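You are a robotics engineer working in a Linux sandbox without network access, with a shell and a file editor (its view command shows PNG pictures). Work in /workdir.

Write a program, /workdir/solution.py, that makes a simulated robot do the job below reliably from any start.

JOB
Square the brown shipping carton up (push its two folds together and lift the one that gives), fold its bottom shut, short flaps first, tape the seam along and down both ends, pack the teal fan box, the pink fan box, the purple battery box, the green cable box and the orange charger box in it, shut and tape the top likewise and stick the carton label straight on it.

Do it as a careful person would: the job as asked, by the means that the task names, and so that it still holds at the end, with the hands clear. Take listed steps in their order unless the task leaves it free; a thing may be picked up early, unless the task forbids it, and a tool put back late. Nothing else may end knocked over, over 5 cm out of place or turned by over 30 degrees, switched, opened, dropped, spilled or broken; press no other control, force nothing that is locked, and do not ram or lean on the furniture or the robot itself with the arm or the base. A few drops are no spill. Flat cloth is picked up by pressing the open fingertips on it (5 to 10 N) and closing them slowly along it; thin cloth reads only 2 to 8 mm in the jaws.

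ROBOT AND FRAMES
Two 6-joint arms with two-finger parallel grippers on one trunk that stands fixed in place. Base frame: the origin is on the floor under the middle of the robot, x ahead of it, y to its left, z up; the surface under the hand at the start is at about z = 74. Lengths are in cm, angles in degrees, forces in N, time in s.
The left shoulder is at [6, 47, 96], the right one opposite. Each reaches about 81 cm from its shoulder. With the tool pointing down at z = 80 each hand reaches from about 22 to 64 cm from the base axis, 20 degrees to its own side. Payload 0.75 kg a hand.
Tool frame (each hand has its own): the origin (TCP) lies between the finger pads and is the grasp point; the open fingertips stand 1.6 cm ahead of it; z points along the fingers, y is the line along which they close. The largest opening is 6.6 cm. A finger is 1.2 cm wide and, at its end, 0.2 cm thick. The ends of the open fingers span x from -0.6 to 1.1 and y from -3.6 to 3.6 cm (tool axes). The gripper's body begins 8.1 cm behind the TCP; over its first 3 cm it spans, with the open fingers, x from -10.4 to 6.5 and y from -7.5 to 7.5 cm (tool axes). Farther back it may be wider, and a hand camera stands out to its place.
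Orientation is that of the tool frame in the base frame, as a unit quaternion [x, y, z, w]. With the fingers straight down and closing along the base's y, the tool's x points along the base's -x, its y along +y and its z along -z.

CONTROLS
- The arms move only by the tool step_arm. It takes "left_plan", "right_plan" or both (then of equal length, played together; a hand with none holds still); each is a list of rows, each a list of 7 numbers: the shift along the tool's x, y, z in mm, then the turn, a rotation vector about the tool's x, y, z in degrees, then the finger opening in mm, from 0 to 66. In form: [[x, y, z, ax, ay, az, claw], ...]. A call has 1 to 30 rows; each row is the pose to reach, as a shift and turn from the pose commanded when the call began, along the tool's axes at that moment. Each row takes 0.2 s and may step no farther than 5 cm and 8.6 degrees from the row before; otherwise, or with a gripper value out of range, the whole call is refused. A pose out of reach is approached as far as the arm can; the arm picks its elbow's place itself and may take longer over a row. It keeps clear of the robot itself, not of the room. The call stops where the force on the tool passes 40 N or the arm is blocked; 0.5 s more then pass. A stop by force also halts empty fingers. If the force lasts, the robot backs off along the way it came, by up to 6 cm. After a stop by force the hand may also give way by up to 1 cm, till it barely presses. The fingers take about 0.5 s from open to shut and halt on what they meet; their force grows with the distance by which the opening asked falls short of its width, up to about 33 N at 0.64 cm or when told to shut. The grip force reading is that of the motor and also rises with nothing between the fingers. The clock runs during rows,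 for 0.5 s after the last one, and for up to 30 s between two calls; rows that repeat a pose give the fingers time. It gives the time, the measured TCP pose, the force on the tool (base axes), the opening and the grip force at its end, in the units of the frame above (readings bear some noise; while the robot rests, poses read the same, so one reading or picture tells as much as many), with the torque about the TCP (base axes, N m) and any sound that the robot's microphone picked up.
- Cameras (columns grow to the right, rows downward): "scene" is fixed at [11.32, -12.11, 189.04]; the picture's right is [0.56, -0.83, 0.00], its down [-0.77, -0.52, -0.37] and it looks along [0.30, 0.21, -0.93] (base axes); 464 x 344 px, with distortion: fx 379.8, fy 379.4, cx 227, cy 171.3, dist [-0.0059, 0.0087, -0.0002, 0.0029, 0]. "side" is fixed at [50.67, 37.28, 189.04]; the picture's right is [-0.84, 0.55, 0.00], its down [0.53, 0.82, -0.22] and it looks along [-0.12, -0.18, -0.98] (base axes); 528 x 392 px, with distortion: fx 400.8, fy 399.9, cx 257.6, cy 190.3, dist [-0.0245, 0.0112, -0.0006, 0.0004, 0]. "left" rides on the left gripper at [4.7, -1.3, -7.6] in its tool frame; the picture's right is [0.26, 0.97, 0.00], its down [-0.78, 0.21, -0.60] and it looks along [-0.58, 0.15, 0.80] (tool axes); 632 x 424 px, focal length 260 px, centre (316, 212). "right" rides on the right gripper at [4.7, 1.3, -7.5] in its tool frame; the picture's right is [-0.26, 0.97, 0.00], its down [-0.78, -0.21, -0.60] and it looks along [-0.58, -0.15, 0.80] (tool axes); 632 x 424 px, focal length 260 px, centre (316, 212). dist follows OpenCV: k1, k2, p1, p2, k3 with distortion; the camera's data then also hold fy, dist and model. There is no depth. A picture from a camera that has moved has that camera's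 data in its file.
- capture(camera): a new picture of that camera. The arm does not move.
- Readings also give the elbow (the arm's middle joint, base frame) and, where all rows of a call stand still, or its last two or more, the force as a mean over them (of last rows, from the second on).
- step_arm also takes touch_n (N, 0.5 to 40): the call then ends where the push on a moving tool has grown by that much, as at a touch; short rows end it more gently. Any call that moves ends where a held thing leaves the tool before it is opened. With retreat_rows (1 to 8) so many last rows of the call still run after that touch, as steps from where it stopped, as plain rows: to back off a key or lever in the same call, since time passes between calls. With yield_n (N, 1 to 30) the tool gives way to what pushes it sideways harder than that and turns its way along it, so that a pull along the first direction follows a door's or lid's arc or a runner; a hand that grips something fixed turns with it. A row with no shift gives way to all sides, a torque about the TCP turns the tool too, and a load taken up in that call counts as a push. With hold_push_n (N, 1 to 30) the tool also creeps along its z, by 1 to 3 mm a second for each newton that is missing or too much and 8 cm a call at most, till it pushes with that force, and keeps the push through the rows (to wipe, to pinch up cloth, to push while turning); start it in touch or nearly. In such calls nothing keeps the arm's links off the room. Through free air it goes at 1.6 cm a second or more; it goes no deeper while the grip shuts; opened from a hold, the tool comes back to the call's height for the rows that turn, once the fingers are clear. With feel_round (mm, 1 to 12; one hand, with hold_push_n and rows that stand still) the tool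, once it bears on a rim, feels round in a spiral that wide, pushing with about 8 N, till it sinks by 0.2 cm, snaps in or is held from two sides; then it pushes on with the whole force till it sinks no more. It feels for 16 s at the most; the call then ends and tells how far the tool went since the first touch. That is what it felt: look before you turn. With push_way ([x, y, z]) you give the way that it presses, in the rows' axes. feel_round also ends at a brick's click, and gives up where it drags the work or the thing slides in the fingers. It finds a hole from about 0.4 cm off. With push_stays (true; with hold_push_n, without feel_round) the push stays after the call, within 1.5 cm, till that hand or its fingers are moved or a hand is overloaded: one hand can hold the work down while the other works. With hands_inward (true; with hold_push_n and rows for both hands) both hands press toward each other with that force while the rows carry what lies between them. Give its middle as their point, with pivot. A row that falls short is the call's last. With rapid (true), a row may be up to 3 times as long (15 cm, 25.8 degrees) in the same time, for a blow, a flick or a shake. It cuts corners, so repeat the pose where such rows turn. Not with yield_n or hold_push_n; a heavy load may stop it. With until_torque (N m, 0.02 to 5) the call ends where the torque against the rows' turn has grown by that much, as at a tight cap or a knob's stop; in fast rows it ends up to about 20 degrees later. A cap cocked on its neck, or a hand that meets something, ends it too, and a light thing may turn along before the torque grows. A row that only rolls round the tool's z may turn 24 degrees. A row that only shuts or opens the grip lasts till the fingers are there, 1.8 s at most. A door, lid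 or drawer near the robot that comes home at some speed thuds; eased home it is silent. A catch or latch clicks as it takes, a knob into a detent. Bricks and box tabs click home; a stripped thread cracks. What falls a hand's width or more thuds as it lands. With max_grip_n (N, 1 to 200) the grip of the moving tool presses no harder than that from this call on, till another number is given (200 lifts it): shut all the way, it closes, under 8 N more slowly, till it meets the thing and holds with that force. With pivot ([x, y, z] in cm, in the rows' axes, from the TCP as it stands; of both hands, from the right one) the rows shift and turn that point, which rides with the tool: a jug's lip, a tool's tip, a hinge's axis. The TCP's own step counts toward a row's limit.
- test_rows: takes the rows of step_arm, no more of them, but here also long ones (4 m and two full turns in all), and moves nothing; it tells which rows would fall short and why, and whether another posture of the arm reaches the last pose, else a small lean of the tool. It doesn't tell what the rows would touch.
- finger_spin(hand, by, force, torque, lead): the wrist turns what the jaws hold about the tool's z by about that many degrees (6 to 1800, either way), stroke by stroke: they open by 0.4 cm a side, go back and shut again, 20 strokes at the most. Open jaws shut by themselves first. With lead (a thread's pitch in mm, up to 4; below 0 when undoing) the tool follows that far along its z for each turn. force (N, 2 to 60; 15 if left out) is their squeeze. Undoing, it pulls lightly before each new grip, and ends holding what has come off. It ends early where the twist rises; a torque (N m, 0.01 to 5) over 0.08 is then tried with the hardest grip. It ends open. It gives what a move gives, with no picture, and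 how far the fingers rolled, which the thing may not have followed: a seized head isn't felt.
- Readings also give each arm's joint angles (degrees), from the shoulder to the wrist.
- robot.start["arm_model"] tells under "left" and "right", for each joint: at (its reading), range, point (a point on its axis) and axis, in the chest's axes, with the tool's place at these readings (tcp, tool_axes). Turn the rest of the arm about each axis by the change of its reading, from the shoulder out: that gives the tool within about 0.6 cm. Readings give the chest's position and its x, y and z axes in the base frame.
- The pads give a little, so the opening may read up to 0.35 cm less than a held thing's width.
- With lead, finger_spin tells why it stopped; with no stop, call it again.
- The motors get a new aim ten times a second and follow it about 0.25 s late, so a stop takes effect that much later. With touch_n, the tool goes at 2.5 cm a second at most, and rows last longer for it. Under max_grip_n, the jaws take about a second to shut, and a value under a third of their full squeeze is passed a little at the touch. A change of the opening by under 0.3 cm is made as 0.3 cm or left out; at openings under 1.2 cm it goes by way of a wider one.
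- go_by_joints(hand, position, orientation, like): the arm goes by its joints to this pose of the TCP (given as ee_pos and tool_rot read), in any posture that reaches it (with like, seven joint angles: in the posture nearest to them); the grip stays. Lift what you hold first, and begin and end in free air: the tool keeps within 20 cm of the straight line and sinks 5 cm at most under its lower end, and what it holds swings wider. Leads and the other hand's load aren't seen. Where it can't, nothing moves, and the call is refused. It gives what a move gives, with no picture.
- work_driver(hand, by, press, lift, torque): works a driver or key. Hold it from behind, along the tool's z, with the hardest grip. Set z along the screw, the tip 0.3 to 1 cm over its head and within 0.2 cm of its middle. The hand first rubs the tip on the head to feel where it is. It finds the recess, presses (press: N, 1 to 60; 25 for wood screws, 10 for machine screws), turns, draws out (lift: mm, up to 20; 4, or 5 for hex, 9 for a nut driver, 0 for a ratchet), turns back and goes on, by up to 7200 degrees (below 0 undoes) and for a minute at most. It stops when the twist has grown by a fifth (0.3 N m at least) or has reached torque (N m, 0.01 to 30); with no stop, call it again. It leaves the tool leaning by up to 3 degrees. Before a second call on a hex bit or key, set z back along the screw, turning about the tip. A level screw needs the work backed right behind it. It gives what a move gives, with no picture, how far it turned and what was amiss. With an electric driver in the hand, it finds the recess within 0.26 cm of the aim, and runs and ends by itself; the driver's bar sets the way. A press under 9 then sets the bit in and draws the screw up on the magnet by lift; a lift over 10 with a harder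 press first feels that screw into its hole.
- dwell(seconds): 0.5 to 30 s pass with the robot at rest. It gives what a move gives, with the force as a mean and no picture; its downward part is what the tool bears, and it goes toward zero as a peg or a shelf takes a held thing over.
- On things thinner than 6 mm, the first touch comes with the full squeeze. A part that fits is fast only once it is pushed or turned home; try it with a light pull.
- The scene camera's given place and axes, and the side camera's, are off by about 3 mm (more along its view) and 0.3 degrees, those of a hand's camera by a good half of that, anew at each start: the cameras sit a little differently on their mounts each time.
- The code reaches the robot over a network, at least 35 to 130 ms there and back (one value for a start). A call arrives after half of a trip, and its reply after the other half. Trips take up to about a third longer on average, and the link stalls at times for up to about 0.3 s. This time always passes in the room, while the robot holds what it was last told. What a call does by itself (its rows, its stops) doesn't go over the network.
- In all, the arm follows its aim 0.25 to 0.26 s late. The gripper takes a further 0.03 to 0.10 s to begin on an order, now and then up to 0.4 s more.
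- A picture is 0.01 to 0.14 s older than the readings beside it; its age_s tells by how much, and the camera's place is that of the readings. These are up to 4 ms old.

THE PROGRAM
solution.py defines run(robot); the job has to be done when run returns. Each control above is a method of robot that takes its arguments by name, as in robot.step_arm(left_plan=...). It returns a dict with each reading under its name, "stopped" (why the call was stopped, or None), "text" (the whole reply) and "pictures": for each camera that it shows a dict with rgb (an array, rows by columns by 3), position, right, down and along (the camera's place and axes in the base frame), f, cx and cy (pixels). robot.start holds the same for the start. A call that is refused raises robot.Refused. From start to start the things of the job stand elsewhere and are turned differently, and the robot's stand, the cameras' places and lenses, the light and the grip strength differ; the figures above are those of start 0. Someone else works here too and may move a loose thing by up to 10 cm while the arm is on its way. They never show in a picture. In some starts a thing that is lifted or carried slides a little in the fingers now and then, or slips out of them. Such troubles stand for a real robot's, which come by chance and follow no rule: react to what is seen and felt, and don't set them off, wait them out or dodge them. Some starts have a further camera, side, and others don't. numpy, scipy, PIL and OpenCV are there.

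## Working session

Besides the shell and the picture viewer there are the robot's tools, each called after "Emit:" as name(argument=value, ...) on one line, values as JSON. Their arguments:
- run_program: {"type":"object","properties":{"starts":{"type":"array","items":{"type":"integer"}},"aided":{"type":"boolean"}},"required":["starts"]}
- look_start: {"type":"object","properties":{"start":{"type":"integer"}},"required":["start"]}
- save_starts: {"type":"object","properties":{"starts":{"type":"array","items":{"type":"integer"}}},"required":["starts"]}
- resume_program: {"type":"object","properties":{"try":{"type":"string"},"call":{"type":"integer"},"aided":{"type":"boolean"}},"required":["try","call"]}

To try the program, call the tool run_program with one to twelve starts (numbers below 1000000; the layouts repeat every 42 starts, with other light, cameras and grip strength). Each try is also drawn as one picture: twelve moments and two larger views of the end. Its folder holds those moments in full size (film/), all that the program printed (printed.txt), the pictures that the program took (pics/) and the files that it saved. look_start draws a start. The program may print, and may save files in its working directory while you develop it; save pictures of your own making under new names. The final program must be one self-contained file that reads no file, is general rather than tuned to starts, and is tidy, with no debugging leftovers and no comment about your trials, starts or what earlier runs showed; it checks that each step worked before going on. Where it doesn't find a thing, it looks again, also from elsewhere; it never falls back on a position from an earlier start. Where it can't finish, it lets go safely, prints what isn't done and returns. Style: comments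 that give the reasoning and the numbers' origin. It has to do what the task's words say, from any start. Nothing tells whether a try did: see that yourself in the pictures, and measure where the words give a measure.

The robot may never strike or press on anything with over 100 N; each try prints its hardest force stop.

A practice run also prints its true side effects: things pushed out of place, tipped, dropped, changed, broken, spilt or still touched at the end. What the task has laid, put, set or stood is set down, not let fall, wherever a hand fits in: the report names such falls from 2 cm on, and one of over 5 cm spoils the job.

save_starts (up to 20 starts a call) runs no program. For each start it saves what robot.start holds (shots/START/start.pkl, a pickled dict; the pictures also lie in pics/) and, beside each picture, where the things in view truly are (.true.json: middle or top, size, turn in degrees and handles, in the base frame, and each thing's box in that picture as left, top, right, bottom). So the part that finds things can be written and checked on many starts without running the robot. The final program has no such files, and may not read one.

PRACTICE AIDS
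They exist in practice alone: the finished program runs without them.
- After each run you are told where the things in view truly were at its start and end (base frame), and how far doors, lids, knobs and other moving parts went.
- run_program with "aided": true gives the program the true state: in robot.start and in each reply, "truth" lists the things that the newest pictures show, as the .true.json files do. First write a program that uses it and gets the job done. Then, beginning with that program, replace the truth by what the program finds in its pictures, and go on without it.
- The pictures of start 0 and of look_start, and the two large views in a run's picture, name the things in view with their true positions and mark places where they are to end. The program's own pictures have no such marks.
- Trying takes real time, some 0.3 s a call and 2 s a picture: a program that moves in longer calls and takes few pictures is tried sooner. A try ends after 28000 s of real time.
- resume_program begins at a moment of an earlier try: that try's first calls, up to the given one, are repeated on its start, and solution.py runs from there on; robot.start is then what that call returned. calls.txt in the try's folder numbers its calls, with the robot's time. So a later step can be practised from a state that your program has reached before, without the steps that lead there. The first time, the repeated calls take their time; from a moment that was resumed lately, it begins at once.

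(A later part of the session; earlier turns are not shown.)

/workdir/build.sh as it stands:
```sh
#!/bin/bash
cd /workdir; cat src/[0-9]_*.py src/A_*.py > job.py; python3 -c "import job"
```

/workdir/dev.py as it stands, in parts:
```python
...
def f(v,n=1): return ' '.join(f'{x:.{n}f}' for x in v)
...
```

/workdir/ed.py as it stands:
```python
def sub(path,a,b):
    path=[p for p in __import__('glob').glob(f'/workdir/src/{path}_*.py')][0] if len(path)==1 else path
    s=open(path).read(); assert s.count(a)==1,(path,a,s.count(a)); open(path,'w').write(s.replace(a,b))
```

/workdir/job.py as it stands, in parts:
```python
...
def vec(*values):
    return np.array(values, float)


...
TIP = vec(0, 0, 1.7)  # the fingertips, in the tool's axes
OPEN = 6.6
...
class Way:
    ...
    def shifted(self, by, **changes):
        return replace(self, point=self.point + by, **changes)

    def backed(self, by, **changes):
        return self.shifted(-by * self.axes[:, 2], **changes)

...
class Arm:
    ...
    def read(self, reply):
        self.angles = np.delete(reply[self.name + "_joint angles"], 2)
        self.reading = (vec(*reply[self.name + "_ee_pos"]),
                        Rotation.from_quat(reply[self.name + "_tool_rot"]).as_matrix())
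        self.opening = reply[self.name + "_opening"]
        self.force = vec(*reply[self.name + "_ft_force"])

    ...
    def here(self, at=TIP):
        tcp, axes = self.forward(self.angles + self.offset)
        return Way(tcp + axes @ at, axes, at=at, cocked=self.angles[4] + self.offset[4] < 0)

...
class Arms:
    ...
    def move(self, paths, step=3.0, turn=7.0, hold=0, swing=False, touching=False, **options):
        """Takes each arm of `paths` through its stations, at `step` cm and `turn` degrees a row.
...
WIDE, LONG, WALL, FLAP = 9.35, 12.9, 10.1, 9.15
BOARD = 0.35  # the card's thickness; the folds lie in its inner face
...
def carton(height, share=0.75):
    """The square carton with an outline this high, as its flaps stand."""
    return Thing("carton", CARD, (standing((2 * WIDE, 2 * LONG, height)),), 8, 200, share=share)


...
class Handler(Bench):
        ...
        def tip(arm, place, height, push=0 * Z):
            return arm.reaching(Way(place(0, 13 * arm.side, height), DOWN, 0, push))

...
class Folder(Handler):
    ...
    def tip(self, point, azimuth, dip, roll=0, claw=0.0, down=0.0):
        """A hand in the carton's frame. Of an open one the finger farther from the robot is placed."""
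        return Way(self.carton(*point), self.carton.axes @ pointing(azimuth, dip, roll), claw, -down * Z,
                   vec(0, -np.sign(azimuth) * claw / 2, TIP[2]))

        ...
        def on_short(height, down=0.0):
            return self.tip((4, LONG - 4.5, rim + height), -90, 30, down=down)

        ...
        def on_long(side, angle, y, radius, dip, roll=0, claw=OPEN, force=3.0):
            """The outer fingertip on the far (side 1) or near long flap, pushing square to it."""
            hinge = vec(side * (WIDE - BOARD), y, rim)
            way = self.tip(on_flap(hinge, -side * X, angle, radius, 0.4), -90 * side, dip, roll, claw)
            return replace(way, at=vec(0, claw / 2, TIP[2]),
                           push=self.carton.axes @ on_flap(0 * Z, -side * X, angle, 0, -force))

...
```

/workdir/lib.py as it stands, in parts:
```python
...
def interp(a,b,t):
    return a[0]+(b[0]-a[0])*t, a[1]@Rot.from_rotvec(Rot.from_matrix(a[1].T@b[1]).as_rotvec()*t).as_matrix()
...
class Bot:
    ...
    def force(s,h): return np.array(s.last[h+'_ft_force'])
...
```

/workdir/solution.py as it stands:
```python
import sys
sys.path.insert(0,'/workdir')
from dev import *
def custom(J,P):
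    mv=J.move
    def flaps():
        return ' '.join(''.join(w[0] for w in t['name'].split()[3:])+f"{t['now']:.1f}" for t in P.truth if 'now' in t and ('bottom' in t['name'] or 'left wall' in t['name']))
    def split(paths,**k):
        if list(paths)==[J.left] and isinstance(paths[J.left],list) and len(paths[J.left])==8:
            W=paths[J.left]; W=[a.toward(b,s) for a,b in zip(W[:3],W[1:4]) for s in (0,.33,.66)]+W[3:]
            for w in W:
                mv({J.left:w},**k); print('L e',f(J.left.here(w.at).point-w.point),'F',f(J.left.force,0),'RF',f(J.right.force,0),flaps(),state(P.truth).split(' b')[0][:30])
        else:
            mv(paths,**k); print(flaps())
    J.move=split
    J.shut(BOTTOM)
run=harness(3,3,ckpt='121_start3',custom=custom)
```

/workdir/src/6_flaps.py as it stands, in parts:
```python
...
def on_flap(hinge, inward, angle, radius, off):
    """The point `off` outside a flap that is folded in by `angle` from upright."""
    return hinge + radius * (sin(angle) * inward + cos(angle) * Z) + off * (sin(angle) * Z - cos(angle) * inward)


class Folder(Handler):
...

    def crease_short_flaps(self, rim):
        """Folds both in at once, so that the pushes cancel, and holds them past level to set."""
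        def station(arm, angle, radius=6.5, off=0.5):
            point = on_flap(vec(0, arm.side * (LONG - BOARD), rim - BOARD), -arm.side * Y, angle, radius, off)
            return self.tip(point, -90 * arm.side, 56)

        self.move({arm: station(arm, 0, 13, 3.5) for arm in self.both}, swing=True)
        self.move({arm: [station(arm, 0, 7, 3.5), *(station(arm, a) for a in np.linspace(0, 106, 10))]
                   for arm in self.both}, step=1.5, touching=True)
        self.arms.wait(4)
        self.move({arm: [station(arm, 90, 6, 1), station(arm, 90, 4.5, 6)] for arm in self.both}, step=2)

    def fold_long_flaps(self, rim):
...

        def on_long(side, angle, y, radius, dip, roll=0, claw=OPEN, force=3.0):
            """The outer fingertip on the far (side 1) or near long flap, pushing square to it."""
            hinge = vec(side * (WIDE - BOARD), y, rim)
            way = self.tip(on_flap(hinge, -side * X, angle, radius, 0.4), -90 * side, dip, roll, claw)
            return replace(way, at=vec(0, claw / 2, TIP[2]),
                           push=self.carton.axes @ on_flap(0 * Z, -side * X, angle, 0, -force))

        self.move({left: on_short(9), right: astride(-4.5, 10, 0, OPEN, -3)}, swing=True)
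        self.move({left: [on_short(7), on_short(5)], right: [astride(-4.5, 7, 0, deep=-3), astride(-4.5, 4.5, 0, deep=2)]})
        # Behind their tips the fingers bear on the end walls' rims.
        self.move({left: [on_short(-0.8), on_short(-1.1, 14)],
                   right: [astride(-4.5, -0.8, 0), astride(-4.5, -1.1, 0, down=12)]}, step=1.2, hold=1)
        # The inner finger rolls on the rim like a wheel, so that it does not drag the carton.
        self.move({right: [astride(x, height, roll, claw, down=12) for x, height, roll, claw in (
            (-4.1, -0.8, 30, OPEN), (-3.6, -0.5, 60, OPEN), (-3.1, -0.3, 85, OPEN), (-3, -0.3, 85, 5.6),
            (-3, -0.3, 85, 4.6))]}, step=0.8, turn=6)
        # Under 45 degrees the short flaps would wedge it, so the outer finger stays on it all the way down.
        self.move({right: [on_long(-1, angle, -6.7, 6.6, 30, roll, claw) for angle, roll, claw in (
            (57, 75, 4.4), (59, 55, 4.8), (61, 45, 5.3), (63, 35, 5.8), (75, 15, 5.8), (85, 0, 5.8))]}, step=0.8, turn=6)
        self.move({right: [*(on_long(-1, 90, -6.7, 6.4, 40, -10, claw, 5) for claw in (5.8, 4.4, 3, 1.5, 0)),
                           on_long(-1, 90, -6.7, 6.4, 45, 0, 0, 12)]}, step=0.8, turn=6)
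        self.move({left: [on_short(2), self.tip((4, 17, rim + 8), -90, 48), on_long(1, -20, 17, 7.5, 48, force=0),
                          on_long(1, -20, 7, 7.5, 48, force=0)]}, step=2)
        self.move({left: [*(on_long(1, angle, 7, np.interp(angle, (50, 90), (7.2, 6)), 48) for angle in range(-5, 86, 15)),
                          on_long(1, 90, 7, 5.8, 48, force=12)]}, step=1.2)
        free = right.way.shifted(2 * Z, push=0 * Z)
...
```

```bash
cd /workdir && python3 - <<'EOF'
from ed import sub
sub('6','''(63, 35, 5.8), (75, 15, 5.8), (85, 0, 5.8))]}, step=0.8, turn=6)
        self.move({right: [*(on_long(-1, 90, -6.7, 6.4, 40, -10, claw, 5) for claw in (5.8, 4.4, 3, 1.5, 0)),
                           on_long(-1, 90, -6.7, 6.4, 45, 0, 0, 12)]}, step=0.8, turn=6)
''','''(63, 35, 5.8), (75, 24, 5.8), (85, 18, 5.4))]}, step=0.8, turn=6)
        # Even level, its short flap would wedge the far flap, so the inner finger keeps it below that for now.
        self.move({right: on_long(-1, 90, -6.7, 6.4, 30, 18, 5, 14)})
''')
sub('6','''        self.move({left: [*(on_long(1, angle, 7, np.interp(angle, (50, 90), (7.2, 6)), 48) for angle in range(-5, 86, 15)),
                          on_long(1, 90, 7, 5.8, 48, force=12)]}, step=1.2)
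''','''        self.move({left: [on_long(1, angle, 7, 7.2, 48) for angle in (-5, 10, 25, 40)]}, step=1.2)
        self.move({right: [*(on_long(-1, 90, -6.7, 6.4, 40, -10, claw, 12) for claw in (5, 4, 3, 1.5, 0)),
                           on_long(-1, 90, -6.7, 6.4, 45, 0, 0, 12)]}, step=0.8, turn=6)
        self.move({left: [*(on_long(1, angle, 7, radius, 48) for angle, radius in ((55, 7), (70, 6.6), (85, 6.1))),
                          on_long(1, 90, 7, 5.8, 48, force=12)]}, step=1.2)
''')
EOF
./build.sh; sed -i 's/len(paths\[J.left\])==8/len(paths[J.left])==4 and k.get("step")==1.2/; s/W=paths\[J.left\]; W=.*/W=paths[J.left]/; s/state(P.truth).split(. b.)\[0\]\[:30\]/[x for x in [state([t for t in P.truth if t["name"]=="brown shipping carton"])]][0]/; s/print(flaps())/print(flaps(),state([t for t in P.truth if t["name"]=="brown shipping carton"]))/' solution.py; sed -i "s/ | *//" /dev/null; cat > lg2.sh <<'EOF'
cat /workdir/runs/$1*/log.txt | cut -c1-200
EOF
chmod +x lg2.sh
```

```text
sed: couldn't edit /dev/null: not a regular file
```

Emit:
resume_program(try="121_start3", call=141, aided=true)

```text
start 3: the program ran to its end; ended at 268 s after 21 calls; force stops 0; side effects: set carton back bottom is still touched; picture: runs/123_start3/film.png
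truly, at the start (base frame, cm): brown shipping carton middle [39.0, 14.0, 74.2], turned -90.0 degrees; teal fan box middle [59.2, 22.4, 77.3], turned -95.0 degrees; brown shipping carton inside top [34.5, 14.0, 83.3], turned -90.0 degrees; pink fan box middle [53.4, 41.7, 77.3], turned 150.0 degrees; purple battery box middle [41.0, 29.9, 75.2], turned -6.0 degrees; green cable box middle [33.9, 44.5, 75.2], turned -178.0 degrees; orange charger box middle [29.6, 54.5, 75.7], turned 30.0 degrees; carton label middle [49.5, -39.0, 81.5], turned -90.0 degrees; brown shipping carton back bottom flap middle [29.4, -4.0, 75.2], turned to 0.0 degrees (shut 90.0, open 0.0); brown shipping carton right bottom flap middle [29.8, -7.5, 74.5], turned to -0.0 degrees (shut 90.0, open 0.0); brown shipping carton back wall middle [39.0, -4.0, 75.2], turned to 178.0 degrees (shut 90.0, open 0.0); brown shipping carton left bottom flap middle [29.8, 17.5, 74.9], turned to 0.0 degrees (shut 90.0, open 0.0); brown shipping carton left wall middle [39.0, 17.5, 74.9], turned to 2.0 degrees (shut 90.0, open 0.0); brown shipping carton front bottom flap middle [29.4, 14.0, 74.2], turned to 0.0 degrees (shut 90.0, open 0.0); brown shipping carton back top flap middle [48.6, -4.0, 75.2], turned to 0.0 degrees (shut 90.0, open 0.0); brown shipping carton left top flap middle [48.2, 17.5, 74.9], turned to 0.0 degrees (shut 90.0, open 0.0)
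truly, at the end (base frame, cm): brown shipping carton middle [20.1, 3.1, 88.1], turned -86.0 degrees; teal fan box middle [59.2, 22.4, 77.3], turned -95.0 degrees; brown shipping carton inside top [29.3, 3.7, 92.6], turned -86.0 degrees; pink fan box middle [53.4, 41.7, 77.3], turned 150.0 degrees; purple battery box middle [40.7, 30.2, 75.2], turned -9.0 degrees; green cable box middle [33.9, 44.5, 75.2], turned -178.0 degrees; orange charger box middle [29.6, 54.5, 75.7], turned 30.0 degrees; carton label middle [49.5, -39.0, 81.5], turned -90.0 degrees; brown shipping carton left bottom flap middle [28.6, 11.6, 92.9], turned to 88.9 degrees (shut 90.0, open 0.0); brown shipping carton back bottom flap middle [37.2, 3.8, 97.6], turned to 15.6 degrees (shut 90.0, open 0.0); brown shipping carton left wall middle [28.4, 16.1, 88.1], turned to 88.3 degrees (shut 90.0, open 0.0); brown shipping carton back wall middle [38.5, 3.9, 88.1], turned to 91.7 degrees (shut 90.0, open 0.0); brown shipping carton right bottom flap middle [30.0, -4.6, 93.0], turned to 87.3 degrees (shut 90.0, open 0.0); brown shipping carton front bottom flap middle [23.7, 3.4, 96.0], turned to 52.6 degrees (shut 90.0, open 0.0); brown shipping carton right wall middle [30.2, -9.2, 88.1], turned to 88.3 degrees (shut 90.0, open 0.0); brown shipping carton left top flap middle [28.4, 16.1, 78.9], turned to -0.0 degrees (shut 90.0, open 0.0)
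truly, parts that move: brown shipping carton back bottom flap turns from 90 (shut) to 0 (open) degrees: 0 at the start, -1.4 to 31.9 on the way, 15.6 at the end; brown shipping carton right bottom flap turns from 90 (shut) to 0 (open) degrees: -0 at the start, -0.4 to 110 on the way, 87.3 at the end; brown shipping carton back wall turns from 90 (shut) to 0 (open) degrees: 178 at the start, 90.8 to 178 on the way, 91.7 at the end; brown shipping carton left bottom flap turns from 90 (shut) to 0 (open) degrees: 0 at the start, 0 to 109.8 on the way, 88.9 at the end; brown shipping carton left wall turns from 90 (shut) to 0 (open) degrees: 2 at the start, 2 to 89.2 on the way, 88.3 at the end; brown shipping carton front bottom flap turns from 90 (shut) to 0 (open) degrees: 0 at the start, 0 to 90.7 on the way, 52.6 at the end; brown shipping carton back top flap turns from 90 (shut) to 0 (open) degrees: 0 at the start, 0 to 0 on the way, 0 at the end; brown shipping carton left top flap turns from 90 (shut) to 0 (open) degrees: 0 at the start, 0 to 0 on the way, -0 at the end
```

```bash
cd /workdir && ./lg2.sh 123
```

```text
resumed, hands off by 0.04 C[24.9 3.8 88.1]-89/90 bbf-1
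rbf-0.4 lbf0.4 lw88.8 fbf0.1 bbf-1.4 C[24.9 3.8 88.1]-89/90
rbf103.4 lbf106.0 lw89.2 bbf-1.4 fbf0.1 C[25.0 3.7 88.1]-90/90
rbf60.5 lbf62.1 lw89.2 fbf0.1 bbf-1.4 C[25.0 3.7 88.1]-90/90
lbf62.1 bbf-1.4 rbf60.5 lw89.2 fbf0.1 C[25.0 3.7 88.1]-90/90
lbf62.1 rbf60.5 bbf-1.4 lw89.2 fbf0.1 C[25.0 3.7 88.1]-90/90
lbf109.8 lw88.8 rbf110.0 fbf0.1 bbf-1.4 C[25.0 3.8 88.1]-90/90
lbf109.8 rbf96.3 lw88.9 fbf58.3 bbf-1.4 C[25.0 3.8 88.1]-90/90
rbf91.3 lbf109.8 lw87.8 fbf78.7 bbf-1.4 C[25.6 3.8 88.1]-88/90
rbf101.5 lbf109.8 lw87.9 fbf90.7 bbf-1.4 C[25.6 3.8 88.1]-88/90
rbf102.2 bbf-1.4 fbf90.3 lbf91.6 lw87.9 C[25.5 3.8 88.1]-88/90
L e -0.3 -0.5 -0.2 F 8 -4 0 RF -2 2 22 rbf102.2 bbf2.2 fbf90.3 lbf91.2 lw87.9 C[25.5 3.8 88.1]-88/90
L e 0.5 0.0 -0.1 F 10 -6 0 RF -3 -2 24 rbf102.3 fbf90.3 bbf10.8 lbf90.0 lw87.9 C[25.4 3.8 88.1]-88/90
L e 1.0 0.4 0.3 F 11 -5 2 RF -3 -2 24 rbf102.3 fbf90.3 lbf90.0 bbf15.6 lw87.9 C[24.8 3.8 88.1]-87/90
L e 0.9 0.3 0.6 F 11 -5 2 RF -4 -1 24 rbf102.3 lbf90.0 fbf90.3 bbf31.9 lw87.9 C[24.8 3.8 88.1]-87/90
rbf103.4 lbf89.8 bbf12.5 fbf90.0 lw88.2 C[21.2 3.6 88.1]-88/90
L e 0.5 0.0 0.4 F 6 -2 2 RF -2 -4 5 rbf105.0 lbf89.7 bbf14.9 fbf89.4 lw88.1 C[20.8 3.5 88.1]-87/90
L e 0.6 0.1 0.0 F 2 0 4 RF -1 -2 5 rbf105.2 lbf89.7 bbf13.6 fbf85.5 lw87.9 C[19.9 3.2 88.1]-86/90
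L e 0.8 -0.1 0.8 F -2 2 14 RF 1 -1 5 rbf105.2 lbf89.6 bbf13.2 fbf84.1 lw87.9 C[19.7 3.2 88.1]-86/90
L e 0.6 -0.1 1.2 F -3 3 30 RF 3 0 4 rbf105.1 lbf89.6 bbf14.7 lw88.1 fbf84.0 C[19.9 3.1 88.1]-86/90
lbf88.9 bbf15.6 lw88.3 rbf87.3 fbf52.6 C[20.1 3.1 88.1]-86/90
```

```bash
cd /workdir && python3 - <<'EOF'
from ed import sub
sub('6','''(63, 35, 5.8), (75, 24, 5.8), (85, 18, 5.4))]}, step=0.8, turn=6)
        # Even level, its short flap would wedge the far flap, so the inner finger keeps it below that for now.
        self.move({right: on_long(-1, 90, -6.7, 6.4, 30, 18, 5, 14)})
''','''(63, 35, 5.8), (75, 15, 5.8), (85, 0, 5.8))]}, step=0.8, turn=6)
        self.move({right: [*(on_long(-1, 90, -6.7, 6.4, 40, -10, claw, 5) for claw in (5.8, 4.4, 3, 1.5, 0)),
                           on_long(-1, 90, -1, 6.2, 45, 0, 0, 4), on_long(-1, 90, -1, 6.2, 45, 0, 0, 20)]}, step=0.8, turn=6)
''')
sub('6','''        self.move({left: [on_long(1, angle, 7, 7.2, 48) for angle in (-5, 10, 25, 40)]}, step=1.2)
        self.move({right: [*(on_long(-1, 90, -6.7, 6.4, 40, -10, claw, 12) for claw in (5, 4, 3, 1.5, 0)),
                           on_long(-1, 90, -6.7, 6.4, 45, 0, 0, 12)]}, step=0.8, turn=6)
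        self.move({left: [*(on_long(1, angle, 7, radius, 48) for angle, radius in ((55, 7), (70, 6.6), (85, 6.1))),
                          on_long(1, 90, 7, 5.8, 48, force=12)]}, step=1.2)
''','''        self.move({left: [*(on_long(1, angle, 7, np.interp(angle, (50, 90), (7.6, 6)), 48) for angle in range(-5, 86, 15)),
                          on_long(1, 90, 7, 5.8, 48, force=12)]}, step=1.2)
''')
EOF
./build.sh; sed -i 's/len(paths\[J.left\])==4/len(paths[J.left])==8/' solution.py
```

```text
(no output)
```

Emit:
resume_program(try="121_start3", call=141, aided=true)

```text
start 3: the program ran to its end; ended at 269 s after 20 calls; force stops 0; side effects: set carton back is still touched; set carton left bottom is still touched; set carton back bottom is still touched; picture: runs/124_start3/film.png
truly, at the start (base frame, cm): brown shipping carton middle [39.0, 14.0, 74.2], turned -90.0 degrees; teal fan box middle [59.2, 22.4, 77.3], turned -95.0 degrees; brown shipping carton inside top [34.5, 14.0, 83.3], turned -90.0 degrees; pink fan box middle [53.4, 41.7, 77.3], turned 150.0 degrees; purple battery box middle [41.0, 29.9, 75.2], turned -6.0 degrees; green cable box middle [33.9, 44.5, 75.2], turned -178.0 degrees; orange charger box middle [29.6, 54.5, 75.7], turned 30.0 degrees; carton label middle [49.5, -39.0, 81.5], turned -90.0 degrees; brown shipping carton back bottom flap middle [29.4, -4.0, 75.2], turned to 0.0 degrees (shut 90.0, open 0.0); brown shipping carton right bottom flap middle [29.8, -7.5, 74.5], turned to -0.0 degrees (shut 90.0, open 0.0); brown shipping carton back wall middle [39.0, -4.0, 75.2], turned to 178.0 degrees (shut 90.0, open 0.0); brown shipping carton left bottom flap middle [29.8, 17.5, 74.9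], turned to 0.0 degrees (shut 90.0, open 0.0); brown shipping carton left wall middle [39.0, 17.5, 74.9], turned to 2.0 degrees (shut 90.0, open 0.0); brown shipping carton front bottom flap middle [29.4, 14.0, 74.2], turned to 0.0 degrees (shut 90.0, open 0.0); brown shipping carton back top flap middle [48.6, -4.0, 75.2], turned to 0.0 degrees (shut 90.0, open 0.0); brown shipping carton left top flap middle [48.2, 17.5, 74.9], turned to 0.0 degrees (shut 90.0, open 0.0)
truly, at the end (base frame, cm): brown shipping carton middle [21.4, 1.2, 88.1], turned -77.0 degrees; teal fan box middle [59.2, 22.4, 77.3], turned -95.0 degrees; brown shipping carton inside top [30.3, 3.4, 92.6], turned -77.0 degrees; pink fan box middle [53.4, 41.7, 77.3], turned 150.0 degrees; purple battery box middle [40.7, 30.2, 75.2], turned -9.0 degrees; green cable box middle [33.9, 44.5, 75.2], turned -178.0 degrees; orange charger box middle [29.6, 54.5, 75.7], turned 30.0 degrees; carton label middle [49.5, -39.0, 81.5], turned -90.0 degrees; brown shipping carton left bottom flap middle [28.3, 11.1, 91.7], turned to 104.1 degrees (shut 90.0, open 0.0); brown shipping carton left wall middle [27.5, 15.4, 88.1], turned to 88.0 degrees (shut 90.0, open 0.0); brown shipping carton back bottom flap middle [38.2, 4.6, 97.6], turned to 16.0 degrees (shut 90.0, open 0.0); brown shipping carton right bottom flap middle [32.4, -4.8, 93.0], turned to 88.0 degrees (shut 90.0, open 0.0); brown shipping carton back wall middle [39.4, 4.9, 88.1], turned to 92.0 degrees (shut 90.0, open 0.0); brown shipping carton front bottom flap middle [25.0, 2.1, 95.9], turned to 53.3 degrees (shut 90.0, open 0.0); brown shipping carton right wall middle [33.3, -9.3, 88.1], turned to 88.0 degrees (shut 90.0, open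 0.0); brown shipping carton left top flap middle [27.5, 15.4, 78.9], turned to -0.0 degrees (shut 90.0, open 0.0)
truly, parts that move: brown shipping carton back bottom flap turns from 90 (shut) to 0 (open) degrees: 0 at the start, -1.4 to 33.6 on the way, 16 at the end; brown shipping carton right bottom flap turns from 90 (shut) to 0 (open) degrees: -0 at the start, -0.4 to 110.2 on the way, 88 at the end; brown shipping carton back wall turns from 90 (shut) to 0 (open) degrees: 178 at the start, 90.8 to 178 on the way, 92 at the end; brown shipping carton left bottom flap turns from 90 (shut) to 0 (open) degrees: 0 at the start, 0 to 109.5 on the way, 104.1 at the end; brown shipping carton left wall turns from 90 (shut) to 0 (open) degrees: 2 at the start, 2 to 89.2 on the way, 88 at the end; brown shipping carton front bottom flap turns from 90 (shut) to 0 (open) degrees: 0 at the start, 0 to 90.3 on the way, 53.3 at the end; brown shipping carton back top flap turns from 90 (shut) to 0 (open) degrees: 0 at the start, 0 to 0 on the way, 0 at the end; brown shipping carton left top flap turns from 90 (shut) to 0 (open) degrees: 0 at the start, 0 to 0 on the way, -0 at the end
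```

```bash
cd /workdir && ./lg2.sh 124 | tail -13
```

```text
lbf109.5 rbf96.4 lw89.2 fbf58.9 bbf-1.4 C[24.9 3.7 88.1]-90/90
rbf90.8 lbf109.5 lw87.9 fbf89.6 bbf-1.4 C[25.5 3.7 88.1]-88/90
fbf90.3 lbf109.5 lw88.0 rbf90.1 bbf-1.4 C[25.5 3.7 88.1]-88/90
fbf90.3 rbf90.0 bbf-1.3 lbf90.0 lw88.0 C[25.4 3.7 88.1]-88/90
L e -0.4 -0.4 -0.1 F 7 -4 -0 RF -2 -2 28 fbf90.3 rbf90.0 bbf2.0 lbf90.0 lw88.0 C[25.4 3.7 88.1]-88/90
L e 0.3 0.1 -0.0 F 11 -5 1 RF -4 -7 32 fbf90.3 rbf90.0 bbf11.3 lbf90.0 lw88.0 C[25.3 3.7 88.1]-88/90
L e 0.6 0.4 0.1 F 11 -6 1 RF -4 -8 32 fbf90.3 rbf90.0 lbf90.0 bbf24.1 lw87.9 C[25.2 3.7 88.1]-88/90
L e 1.0 0.5 0.7 F 12 -5 4 RF -5 -8 32 fbf90.3 rbf90.0 lbf90.0 bbf33.3 lw87.9 C[25.0 3.8 88.1]-88/90
L e 1.8 0.7 2.2 F 13 -4 12 RF -6 -9 32 fbf90.3 rbf90.0 lbf90.0 bbf33.4 lw87.9 C[24.7 3.8 88.1]-87/90
L e 2.6 0.7 3.4 F 11 0 22 RF -8 -9 33 fbf90.3 rbf90.0 lbf90.0 bbf33.5 lw87.8 C[24.6 3.8 88.1]-87/90
L e 3.2 0.8 3.9 F 12 -0 24 RF -8 -9 33 fbf90.3 lbf90.0 rbf90.0 bbf33.6 lw87.8 C[24.6 3.8 88.1]-87/90
L e 3.4 1.1 3.3 F 12 -2 30 RF -11 -15 34 fbf90.3 lbf90.0 rbf90.0 bbf33.4 lw87.8 C[24.3 3.8 88.1]-87/90
lbf104.1 lw88.0 bbf16.0 rbf88.0 fbf53.3 C[21.4 1.2 88.1]-77/90
```

```bash
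cd /workdir && python3 - <<'EOF'
from ed import sub
sub('6','''                           on_long(-1, 90, -1, 6.2, 45, 0, 0, 4), on_long(-1, 90, -1, 6.2, 45, 0, 0, 20)]}, step=0.8, turn=6)
''','''                           on_long(-1, 90, -6.7, 6.4, 45, 0, 0, 12)]}, step=0.8, turn=6)
''')
sub('6','''        self.move({left: [on_short(2), self.tip((4, 17, rim + 8), -90, 48), on_long(1, -20, 17, 7.5, 48, force=0),
                          on_long(1, -20, 7, 7.5, 48, force=0)]}, step=2)
        self.move({left: [*(on_long(1, angle, 7, np.interp(angle, (50, 90), (7.6, 6)), 48) for angle in range(-5, 86, 15)),
                          on_long(1, 90, 7, 5.8, 48, force=12)]}, step=1.2)
''','''        self.move({left: [on_short(2), self.tip((4, 17, rim + 8), -90, 48), on_long(1, -20, 17, 7.8, 58, force=0),
                          on_long(1, -20, 1, 7.8, 58, force=0)]}, step=2)
        # The far flap takes some 7 N; the carton stays put if the right hand's reading is about four times that.
        self.move({right: replace(right.way, push=right.way.push - Z * np.clip(27 - right.force[2], 0, 14))})
        self.move({left: [*(on_long(1, angle, 1, np.interp(angle, (50, 90), (7.6, 6)), 58) for angle in range(-5, 86, 15)),
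                          on_long(1, 88, 7, 5.8, 48), on_long(1, 90, 7, 5.8, 48, force=12)]}, step=1.2)
''')
EOF
./build.sh; sed -i 's/len(paths\[J.left\])==8/len(paths[J.left])==9/' solution.py
```

```text
(no output)
```

Emit:
resume_program(try="121_start3", call=141, aided=true)

```text
start 3: the program ran to its end; ended at 271 s after 22 calls; force stops 0; side effects: set carton back bottom is still touched; picture: runs/125_start3/film.png
truly, at the start (base frame, cm): brown shipping carton middle [39.0, 14.0, 74.2], turned -90.0 degrees; teal fan box middle [59.2, 22.4, 77.3], turned -95.0 degrees; brown shipping carton inside top [34.5, 14.0, 83.3], turned -90.0 degrees; pink fan box middle [53.4, 41.7, 77.3], turned 150.0 degrees; purple battery box middle [41.0, 29.9, 75.2], turned -6.0 degrees; green cable box middle [33.9, 44.5, 75.2], turned -178.0 degrees; orange charger box middle [29.6, 54.5, 75.7], turned 30.0 degrees; carton label middle [49.5, -39.0, 81.5], turned -90.0 degrees; brown shipping carton back bottom flap middle [29.4, -4.0, 75.2], turned to 0.0 degrees (shut 90.0, open 0.0); brown shipping carton right bottom flap middle [29.8, -7.5, 74.5], turned to -0.0 degrees (shut 90.0, open 0.0); brown shipping carton back wall middle [39.0, -4.0, 75.2], turned to 178.0 degrees (shut 90.0, open 0.0); brown shipping carton left bottom flap middle [29.8, 17.5, 74.9], turned to 0.0 degrees (shut 90.0, open 0.0); brown shipping carton left wall middle [39.0, 17.5, 74.9], turned to 2.0 degrees (shut 90.0, open 0.0); brown shipping carton front bottom flap middle [29.4, 14.0, 74.2], turned to 0.0 degrees (shut 90.0, open 0.0); brown shipping carton back top flap middle [48.6, -4.0, 75.2], turned to 0.0 degrees (shut 90.0, open 0.0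); brown shipping carton left top flap middle [48.2, 17.5, 74.9], turned to 0.0 degrees (shut 90.0, open 0.0)
truly, at the end (base frame, cm): brown shipping carton middle [22.1, 3.7, 87.7], turned -83.0 degrees; teal fan box middle [59.2, 22.4, 77.3], turned -95.0 degrees; brown shipping carton inside top [31.2, 4.8, 92.3], turned -83.0 degrees; pink fan box middle [53.4, 41.7, 77.3], turned 150.0 degrees; purple battery box middle [40.7, 30.2, 75.2], turned -9.0 degrees; green cable box middle [33.9, 44.5, 75.2], turned -178.0 degrees; orange charger box middle [29.6, 54.5, 75.7], turned 30.0 degrees; carton label middle [49.5, -39.0, 81.5], turned -90.0 degrees; brown shipping carton left bottom flap middle [30.2, 12.9, 92.7], turned to 87.5 degrees (shut 90.0, open 0.0); brown shipping carton back bottom flap middle [38.6, 5.8, 97.2], turned to 21.5 degrees (shut 90.0, open 0.0); brown shipping carton back wall middle [40.4, 6.0, 87.9], turned to 90.0 degrees (shut 90.0, open 0.0); brown shipping carton left wall middle [29.7, 17.5, 87.8], turned to 90.0 degrees (shut 90.0, open 0.0); brown shipping carton right bottom flap middle [32.2, -3.2, 92.7], turned to 87.6 degrees (shut 90.0, open 0.0); brown shipping carton front bottom flap middle [25.6, 4.2, 95.7], turned to 51.5 degrees (shut 90.0, open 0.0); brown shipping carton right wall middle [32.8, -7.7, 87.8], turned to 90.0 degrees (shut 90.0, open 0.0); brown shipping carton left top flap middle [29.8, 17.5, 78.6], turned to -0.1 degrees (shut 90.0, open 0.0)
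truly, parts that move: brown shipping carton back bottom flap turns from 90 (shut) to 0 (open) degrees: 0 at the start, -1.4 to 29.4 on the way, 21.5 at the end; brown shipping carton right bottom flap turns from 90 (shut) to 0 (open) degrees: -0 at the start, -0.4 to 109.9 on the way, 87.6 at the end; brown shipping carton back wall turns from 90 (shut) to 0 (open) degrees: 178 at the start, 90 to 178 on the way, 90 at the end; brown shipping carton left bottom flap turns from 90 (shut) to 0 (open) degrees: 0 at the start, 0 to 109.7 on the way, 87.5 at the end; brown shipping carton left wall turns from 90 (shut) to 0 (open) degrees: 2 at the start, 2 to 90 on the way, 90 at the end; brown shipping carton front bottom flap turns from 90 (shut) to 0 (open) degrees: 0 at the start, 0 to 90.3 on the way, 51.5 at the end; brown shipping carton back top flap turns from 90 (shut) to 0 (open) degrees: 0 at the start, 0 to 0 on the way, 0 at the end; brown shipping carton left top flap turns from 90 (shut) to 0 (open) degrees: 0 at the start, -0.1 to 0 on the way, -0.1 at the end
```

```bash
cd /workdir && ./lg2.sh 125 | tail -13
```

```text
rbf90.0 lbf109.7 lw87.9 fbf90.3 bbf-1.4 C[25.6 3.8 88.1]-88/90
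rbf90.0 bbf-1.4 fbf90.3 lbf90.0 lw87.9 C[25.0 3.8 88.1]-88/90
rbf90.0 bbf-1.4 fbf90.3 lbf90.0 lw87.9 C[25.0 3.8 88.1]-88/90
L e -0.5 -0.6 -0.3 F 7 -6 1 RF -0 -0 31 rbf90.0 bbf0.7 fbf90.3 lbf90.0 lw87.9 C[25.0 3.8 88.1]-88/90
L e 0.3 0.0 -0.2 F 10 -7 1 RF -1 -3 33 rbf90.0 bbf10.3 fbf90.3 lbf90.0 lw87.9 C[24.9 3.8 88.1]-88/90
L e 0.8 0.2 -0.0 F 11 -7 2 RF -3 -5 35 rbf90.0 bbf20.4 fbf90.3 lbf90.0 lw87.9 C[24.7 3.8 88.1]-88/90
L e 1.2 0.4 0.5 F 12 -9 5 RF -6 -6 34 rbf90.0 bbf29.4 fbf90.3 lbf90.0 lw87.9 C[24.5 3.8 88.1]-88/90
L e 2.2 0.7 2.0 F 14 -8 11 RF -7 -7 34 rbf90.0 bbf29.4 fbf90.3 lbf90.0 lw87.9 C[24.2 3.8 88.1]-88/90
L e 3.1 0.6 3.0 F 12 -2 19 RF -7 -7 34 rbf90.0 bbf29.4 fbf90.3 lbf90.0 lw87.9 C[24.2 3.8 88.1]-88/90
L e 3.6 0.8 3.2 F 11 -2 22 RF -7 -9 35 rbf90.0 bbf29.3 fbf90.3 lbf90.0 lw87.9 C[24.0 3.8 88.0]-88/90
L e 1.7 0.2 1.9 F 11 -6 8 RF -7 -1 29 rbf90.0 lbf90.0 bbf27.1 fbf90.3 lw89.8 C[22.3 3.8 87.7]-83/89
L e 2.3 1.0 1.0 F 14 -6 17 RF -6 0 29 rbf90.0 lbf90.0 bbf21.7 fbf90.3 lw89.8 C[22.3 3.8 87.7]-83/89
lbf87.5 bbf21.5 lw90.0 rbf87.6 fbf51.5 C[22.1 3.7 87.7]-83/89
```

```bash
cd /workdir && python3 - <<'EOF'
from ed import sub
sub('6','''        self.move({right: [*(on_long(-1, 90, -6.7, 6.4, 40, -10, claw, 5) for claw in (5.8, 4.4, 3, 1.5, 0)),
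                           on_long(-1, 90, -6.7, 6.4, 45, 0, 0, 12)]}, step=0.8, turn=6)
''','''        # It stays near the end and low, or the far flap would meet the gripper's body.
        self.move({right: [*(on_long(-1, 90, -7.5, 6.4, 35, -10, claw, 5) for claw in (5.8, 4.4, 3, 1.5, 0)),
                           on_long(-1, 90, -7.5, 6.4, 35, 0, 0, 12)]}, step=0.8, turn=6)
''')
sub('6','np.clip(27 - right.force[2], 0, 14)','np.clip(25 - right.force[2], 0, 12)')
EOF
./build.sh
```

```text
(no output)
```

Emit:
resume_program(try="121_start3", call=141, aided=true)

```text
start 3: the program ran to its end; ended at 270 s after 22 calls; force stops 0; side effects: set carton back bottom is still touched; picture: runs/126_start3/film.png
truly, at the start (base frame, cm): brown shipping carton middle [39.0, 14.0, 74.2], turned -90.0 degrees; teal fan box middle [59.2, 22.4, 77.3], turned -95.0 degrees; brown shipping carton inside top [34.5, 14.0, 83.3], turned -90.0 degrees; pink fan box middle [53.4, 41.7, 77.3], turned 150.0 degrees; purple battery box middle [41.0, 29.9, 75.2], turned -6.0 degrees; green cable box middle [33.9, 44.5, 75.2], turned -178.0 degrees; orange charger box middle [29.6, 54.5, 75.7], turned 30.0 degrees; carton label middle [49.5, -39.0, 81.5], turned -90.0 degrees; brown shipping carton back bottom flap middle [29.4, -4.0, 75.2], turned to 0.0 degrees (shut 90.0, open 0.0); brown shipping carton right bottom flap middle [29.8, -7.5, 74.5], turned to -0.0 degrees (shut 90.0, open 0.0); brown shipping carton back wall middle [39.0, -4.0, 75.2], turned to 178.0 degrees (shut 90.0, open 0.0); brown shipping carton left bottom flap middle [29.8, 17.5, 74.9], turned to 0.0 degrees (shut 90.0, open 0.0); brown shipping carton left wall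 middle [39.0, 17.5, 74.9], turned to 2.0 degrees (shut 90.0, open 0.0); brown shipping carton front bottom flap middle [29.4, 14.0, 74.2], turned to 0.0 degrees (shut 90.0, open 0.0); brown shipping carton back top flap middle [48.6, -4.0, 75.2], turned to 0.0 degrees (shut 90.0, open 0.0); brown shipping carton left top flap middle [48.2, 17.5, 74.9], turned to 0.0 degrees (shut 90.0, open 0.0)
truly, at the end (base frame, cm): brown shipping carton middle [21.2, 3.3, 87.8], turned -83.0 degrees; teal fan box middle [59.2, 22.4, 77.3], turned -95.0 degrees; brown shipping carton inside top [30.2, 4.5, 92.3], turned -83.0 degrees; pink fan box middle [53.4, 41.7, 77.3], turned 150.0 degrees; purple battery box middle [40.7, 30.2, 75.2], turned -9.0 degrees; green cable box middle [33.9, 44.5, 75.2], turned -178.0 degrees; orange charger box middle [29.6, 54.5, 75.7], turned 30.0 degrees; carton label middle [49.5, -39.0, 81.5], turned -90.0 degrees; brown shipping carton left bottom flap middle [29.1, 12.4, 92.7], turned to 88.1 degrees (shut 90.0, open 0.0); brown shipping carton back bottom flap middle [37.3, 5.2, 97.1], turned to 26.6 degrees (shut 90.0, open 0.0); brown shipping carton left wall middle [28.7, 16.9, 87.9], turned to 89.3 degrees (shut 90.0, open 0.0); brown shipping carton back wall middle [39.4, 5.5, 88.0], turned to 90.7 degrees (shut 90.0, open 0.0); brown shipping carton right bottom flap middle [31.3, -3.7, 92.8], turned to 87.0 degrees (shut 90.0, open 0.0); brown shipping carton front bottom flap middle [24.6, 3.7, 95.7], turned to 51.7 degrees (shut 90.0, open 0.0); brown shipping carton right wall middle [32.0, -8.2, 87.9], turned to 89.3 degrees (shut 90.0, open 0.0); brown shipping carton left top flap middle [28.8, 17.0, 78.6], turned to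 -0.0 degrees (shut 90.0, open 0.0)
truly, parts that move: brown shipping carton back bottom flap turns from 90 (shut) to 0 (open) degrees: 0 at the start, -1.4 to 46.3 on the way, 26.6 at the end; brown shipping carton right bottom flap turns from 90 (shut) to 0 (open) degrees: -0 at the start, -0.4 to 110 on the way, 87 at the end; brown shipping carton back wall turns from 90 (shut) to 0 (open) degrees: 178 at the start, 90.7 to 178 on the way, 90.7 at the end; brown shipping carton left bottom flap turns from 90 (shut) to 0 (open) degrees: 0 at the start, 0 to 109.7 on the way, 88.1 at the end; brown shipping carton left wall turns from 90 (shut) to 0 (open) degrees: 2 at the start, 2 to 89.3 on the way, 89.3 at the end; brown shipping carton front bottom flap turns from 90 (shut) to 0 (open) degrees: 0 at the start, 0 to 90.3 on the way, 51.7 at the end; brown shipping carton back top flap turns from 90 (shut) to 0 (open) degrees: 0 at the start, 0 to 0 on the way, 0 at the end; brown shipping carton left top flap turns from 90 (shut) to 0 (open) degrees: 0 at the start, 0 to 0 on the way, -0 at the end
```

```bash
cd /workdir && ./lg2.sh 126 | tail -13
```

```text
rbf90.0 lbf109.6 lw88.0 fbf90.3 bbf-1.4 C[25.6 3.7 88.1]-88/90
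rbf90.0 bbf-1.4 fbf90.3 lbf90.0 lw88.0 C[25.2 3.7 88.1]-88/90
rbf90.0 bbf-1.4 fbf90.3 lbf90.0 lw88.0 C[25.2 3.7 88.1]-88/90
L e -0.3 -0.4 -0.4 F 8 -5 2 RF -0 -0 24 rbf90.0 bbf1.6 fbf90.3 lbf90.0 lw88.0 C[25.2 3.7 88.1]-88/90
L e -0.2 -0.3 -0.4 F 9 -6 2 RF -1 -1 21 rbf90.0 bbf4.6 fbf90.3 lbf90.0 lw88.0 C[23.8 3.7 88.0]-88/90
L e 0.2 0.0 -0.1 F 8 -6 2 RF -0 -0 23 rbf90.0 bbf6.4 fbf90.3 lbf90.0 lw88.0 C[22.7 3.6 87.7]-88/89
L e 0.9 0.3 0.4 F 11 -7 4 RF 0 1 24 rbf90.0 bbf15.5 fbf90.3 lbf90.0 lw88.0 C[22.6 3.6 87.7]-88/89
L e 1.2 0.6 1.0 F 8 -3 9 RF -1 -0 23 rbf90.0 bbf27.0 lbf90.0 fbf90.3 lw88.0 C[22.6 3.6 87.7]-88/89
L e 1.8 0.5 1.2 F 7 -1 13 RF 0 1 24 rbf90.0 bbf36.9 lbf90.0 fbf90.3 lw88.0 C[22.6 3.6 87.7]-88/89
L e 2.0 0.3 1.8 F 4 -0 16 RF 0 -1 24 rbf90.0 bbf46.3 lbf90.0 fbf90.3 lw88.0 C[22.6 3.6 87.7]-88/89
L e 1.2 -0.1 1.3 F 9 -5 6 RF -1 2 21 rbf90.0 lbf90.0 bbf30.2 fbf90.3 lw88.4 C[21.4 3.6 87.7]-82/89
L e 1.5 0.6 0.7 F 7 -3 18 RF 0 3 21 rbf90.0 lbf90.0 bbf26.8 lw88.4 fbf90.3 C[21.4 3.6 87.7]-82/89
lbf88.1 bbf26.6 lw89.3 rbf87.0 fbf51.7 C[21.2 3.3 87.8]-83/89
```

```bash
cd /workdir && python3 - <<'EOF'
from ed import sub
sub('6','''                           on_long(-1, 90, -7.5, 6.4, 35, 0, 0, 12)]}, step=0.8, turn=6)
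''','''                           on_long(-1, 90, -7.5, 6, 35, 0, 0, 12)]}, step=0.8, turn=6)
''')
sub('6','''        # The far flap takes some 7 N; the carton stays put if the right hand's reading is about four times that.
        self.move({right: replace(right.way, push=right.way.push - Z * np.clip(25 - right.force[2], 0, 12))})
        self.move({left: [*(on_long(1, angle, 1, np.interp(angle, (50, 90), (7.6, 6)), 58) for angle in range(-5, 86, 15)),
                          on_long(1, 88, 7, 5.8, 48), on_long(1, 90, 7, 5.8, 48, force=12)]}, step=1.2)
''','''        # The far flap takes some 6 N, more than the table holds, so the right hand bears down and pushes back.
        pin = replace(right.way, push=right.way.push - Z * np.clip(25 - right.force[2], 0, 12))
        fold = [on_long(1, angle, 1, np.interp(angle, (50, 90), (7.6, 6)), 58, force=6 * (angle > 0))
                for angle in range(-5, 86, 15)] + [on_long(1, 88, 7, 5.8, 48), on_long(1, 90, 7, 5.8, 48, force=12)]
        self.move({left: fold, right: [replace(pin, push=pin.push - way.push * (1, 1, 0)) for way in fold]}, step=1.2)
''')
EOF
./build.sh; python3 - <<'EOF'
s=open('/workdir/solution.py').read()
s=s.replace("if list(paths)==[J.left] and isinstance(paths[J.left],list) and","if J.left in paths and isinstance(paths[J.left],list) and").replace("for w in W:","for w,r in zip(W,paths[J.right]):").replace("mv({J.left:w},**k)","mv({J.left:w,J.right:r},**k)").replace("'RF',","'Re',f(J.right.here(r.at).point-r.point),'RF',")
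open('/workdir/solution.py','w').write(s)
EOF
```

```text
(no output)
```

Emit:
resume_program(try="121_start3", call=141, aided=true)

```text
start 3: the program ran to its end; ended at 266 s after 21 calls; force stops 1, the hardest at 41 N; side effects: set carton is still touched; set carton back bottom is still touched; set carton right bottom is still touched; picture: runs/127_start3/film.png
truly, at the start (base frame, cm): brown shipping carton middle [39.0, 14.0, 74.2], turned -90.0 degrees; teal fan box middle [59.2, 22.4, 77.3], turned -95.0 degrees; brown shipping carton inside top [34.5, 14.0, 83.3], turned -90.0 degrees; pink fan box middle [53.4, 41.7, 77.3], turned 150.0 degrees; purple battery box middle [41.0, 29.9, 75.2], turned -6.0 degrees; green cable box middle [33.9, 44.5, 75.2], turned -178.0 degrees; orange charger box middle [29.6, 54.5, 75.7], turned 30.0 degrees; carton label middle [49.5, -39.0, 81.5], turned -90.0 degrees; brown shipping carton back bottom flap middle [29.4, -4.0, 75.2], turned to 0.0 degrees (shut 90.0, open 0.0); brown shipping carton right bottom flap middle [29.8, -7.5, 74.5], turned to -0.0 degrees (shut 90.0, open 0.0); brown shipping carton back wall middle [39.0, -4.0, 75.2], turned to 178.0 degrees (shut 90.0, open 0.0); brown shipping carton left bottom flap middle [29.8, 17.5, 74.9], turned to 0.0 degrees (shut 90.0, open 0.0); brown shipping carton left wall middle [39.0, 17.5, 74.9], turned to 2.0 degrees (shut 90.0, open 0.0); brown shipping carton front bottom flap middle [29.4, 14.0, 74.2], turned to 0.0 degrees (shut 90.0, open 0.0); brown shipping carton back top flap middle [48.6, -4.0, 75.2], turned to 0.0 degrees (shut 90.0, open 0.0); brown shipping carton left top flap middle [48.2, 17.5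, 74.9], turned to 0.0 degrees (shut 90.0, open 0.0)
truly, at the end (base frame, cm): brown shipping carton middle [18.7, 1.9, 88.3], turned -84.0 degrees; teal fan box middle [59.2, 22.4, 77.3], turned -95.0 degrees; brown shipping carton inside top [27.8, 2.9, 92.8], turned -84.0 degrees; pink fan box middle [53.4, 41.7, 77.3], turned 150.0 degrees; purple battery box middle [40.7, 30.2, 75.2], turned -9.0 degrees; green cable box middle [33.9, 44.5, 75.2], turned -178.0 degrees; orange charger box middle [29.6, 54.5, 75.7], turned 30.0 degrees; carton label middle [49.5, -39.0, 81.5], turned -90.0 degrees; brown shipping carton right bottom flap middle [28.4, -5.3, 91.5], turned to 113.1 degrees (shut 90.0, open 0.0); brown shipping carton right wall middle [29.0, -9.5, 88.7], turned to 91.9 degrees (shut 90.0, open 0.0); brown shipping carton back bottom flap middle [36.7, 4.5, 98.1], turned to 2.1 degrees (shut 90.0, open 0.0); brown shipping carton left bottom flap middle [27.1, 11.3, 93.2], turned to 85.9 degrees (shut 90.0, open 0.0); brown shipping carton front bottom flap middle [22.2, 2.4, 96.3], turned to 51.0 degrees (shut 90.0, open 0.0); brown shipping carton back wall middle [36.9, 4.3, 88.4], turned to 88.1 degrees (shut 90.0, open 0.0); brown shipping carton left wall middle [26.6, 15.7, 88.1], turned to 91.9 degrees (shut 90.0, open 0.0); brown shipping carton right top flap middle [29.1, -9.7, 79.5], turned to 1.0 degrees (shut 90.0, open 0.0)
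truly, parts that move: brown shipping carton back bottom flap turns from 90 (shut) to 0 (open) degrees: 0 at the start, -1.4 to 6.1 on the way, 2.1 at the end; brown shipping carton right bottom flap turns from 90 (shut) to 0 (open) degrees: -0 at the start, -0.4 to 114.2 on the way, 113.1 at the end; brown shipping carton back wall turns from 90 (shut) to 0 (open) degrees: 178 at the start, 88 to 178 on the way, 88.1 at the end; brown shipping carton left bottom flap turns from 90 (shut) to 0 (open) degrees: 0 at the start, 0 to 109.6 on the way, 85.9 at the end; brown shipping carton left wall turns from 90 (shut) to 0 (open) degrees: 2 at the start, 2 to 92 on the way, 91.9 at the end; brown shipping carton front bottom flap turns from 90 (shut) to 0 (open) degrees: 0 at the start, 0 to 90.3 on the way, 51 at the end; brown shipping carton back top flap turns from 90 (shut) to 0 (open) degrees: 0 at the start, 0 to 0 on the way, 0 at the end; brown shipping carton left top flap turns from 90 (shut) to 0 (open) degrees: 0 at the start, 0 to 0 on the way, -0 at the end
```

```bash
cd /workdir && ./lg2.sh 127 | tail -12
```

```text
rbf90.0 lbf109.6 lw88.0 fbf90.3 bbf-1.4 C[25.6 3.7 88.1]-88/90
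rbf90.0 bbf-1.4 fbf90.3 lbf90.0 lw88.0 C[25.2 3.7 88.1]-88/90
L e 0.2 -0.0 -0.3 F 6 -6 1 Re 0.5 0.4 0.5 RF 2 1 23 rbf90.0 bbf-1.4 fbf90.3 lbf90.0 lw88.0 C[25.2 3.7 88.1]-88/90
L e -0.8 -0.3 -0.3 F 9 -5 1 Re 2.2 -0.5 0.2 RF -2 -1 18 rbf90.0 bbf6.1 fbf90.3 lbf90.0 lw87.8 C[23.5 3.6 88.0]-88/90
L e -0.8 -0.1 -0.1 F 7 -3 2 Re 1.9 -0.5 -0.7 RF 1 2 8 rbf103.0 bbf5.4 fbf90.2 lbf90.0 lw87.8 C[21.6 3.2 87.8]-85/89
L e -0.5 -0.0 -0.3 F 6 -4 1 Re 1.4 -0.7 -1.2 RF 1 1 8 rbf108.7 bbf4.8 lbf90.0 fbf90.3 lw87.8 C[20.1 2.4 87.7]-82/89
L e 0.1 0.1 -0.3 F 8 -4 4 Re 0.5 -0.6 -1.6 RF -0 2 4 rbf112.9 bbf5.2 lbf88.9 fbf53.1 lw88.1 C[19.4 2.0 87.8]-81/89
L e 0.2 0.4 -0.2 F 4 -1 5 Re 0.2 -0.7 -1.9 RF 1 3 4 rbf114.2 bbf2.8 lbf87.0 fbf52.1 lw90.7 C[18.8 1.5 88.1]-84/90
L e 0.9 0.2 1.5 F 1 2 22 Re -0.3 -0.5 -1.9 RF 1 2 3 rbf114.2 bbf2.5 lbf87.0 fbf51.9 lw90.7 C[19.2 1.5 88.1]-84/90
L e -0.6 -2.3 3.4 F 5 -15 21 Re -0.8 0.1 -1.4 RF 3 6 7 rbf113.7 bbf2.1 lbf85.9 fbf51.2 lw92.0 C[18.6 1.9 88.3]-85/90
   ! 161 {'stopped in row 3 (left hand)': 'the force on the tool passed its limit at 41 N (the readings'} [('32.9 9.8 97.6', '0 -2 2'), ('31.1 -5.3 93.7', '-0 2 1')]
FAILED in 3 call 162 Trouble('the arm was stopped: stopped in row 3 (left hand): the force on the tool passed i C[18.7 1.9 88.3]-84/90 bbf2 fbf51 lbf86 rbf113 rtf1 ['custom:16', 'shut:1731', 'fold_lon
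```

```bash
cd /workdir && python3 - <<'EOF'
s=open('/workdir/src/6_flaps.py').read()
a=s.index("        # It stays near the end and low, or")
s=s[:a]+'''        self.move({right: [on_long(-1, 90, -6.7, 6.4, 40, -10, claw, 5) for claw in (5.8, 4.4, 3, 1.5, 0)]}, step=0.8, turn=6)
        self.fold_far_flap(rim)

    def fold_far_flap(self, rim):
        """With the right fingertips on the near flap.

        The far one takes some 6 N, more than the table's friction holds, so the right hand backs the near wall.
        """
        left, right = self.both

        def backing(x, roll, claw=OPEN, down=5.0):
            return self.tip((x, -3, rim + 0.4), 90, 45, roll, claw, down)

        self.move({right: [*(backing(-4.4, 10, claw) for claw in (0, 1.6, 3.2, 4.8, OPEN)), backing(-4.4, -22),
                           backing(-3.3, -22, down=12)]}, step=0.8, turn=6)
        self.move({left: [replace(left.way.shifted(3 * Z), push=0 * Z), self.tip((4, 17, rim + 8), -90, 48),
                          *(self.on_long(rim, 1, -20, y, 7.8, 58, force=0) for y in (17, 0))]}, step=2)
        fold = [self.on_long(rim, 1, angle, y, radius, dip, force=force) for angle, y, radius, dip, force in (
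            (-5, 0, 7.6, 58, 0), (10, 0, 7.6, 58, 4), (25, 0, 7.6, 58, 5), (40, 0, 7.6, 58, 5), (55, 0, 7.3, 58, 5),
            (70, 2, 6.8, 55, 5), (85, 6, 6.2, 50, 4), (90, 7, 5.8, 48, 12))]
        self.move({left: fold, right: [replace(right.way, push=right.way.push - way.push * (0.6, 0.6, 0)) for way in fold]},
                  step=1.2)
        free = replace(backing(-4, 0, down=0).shifted(2.5 * Z))
        self.move({right: [free, free.backed(9)]}, step=2)
'''
a=s.index("        def on_long(side"); b=s.index("        self.move({left: on_short(9)")
s=s[:a]+s[b:]
s=s.replace("[on_long(-1,","[self.on_long(rim, -1,")
s=s.replace('''    def crease_short_flaps(''','''    def on_long(self, rim, side, angle, y, radius, dip, roll=0, claw=OPEN, force=3.0):
        """The outer fingertip on the far (side 1) or near long flap, pushing square to it."""
        hinge = vec(side * (WIDE - BOARD), y, rim)
        way = self.tip(on_flap(hinge, -side * X, angle, radius, 0.4), -90 * side, dip, roll, claw)
        return replace(way, at=vec(0, claw / 2, TIP[2]), push=self.carton.axes @ on_flap(0 * Z, -side * X, angle, 0, -force))

    def crease_short_flaps(''')
s=s.replace("replace(backing(-4, 0, down=0).shifted(2.5 * Z))","backing(-4, 0, down=0).shifted(2.5 * Z)")
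open('/workdir/src/6_flaps.py','w').write(s)
EOF
./build.sh; sed -i 's/len(paths\[J.left\])==9/len(paths[J.left])==8/' solution.py
```

```text
(no output)
```

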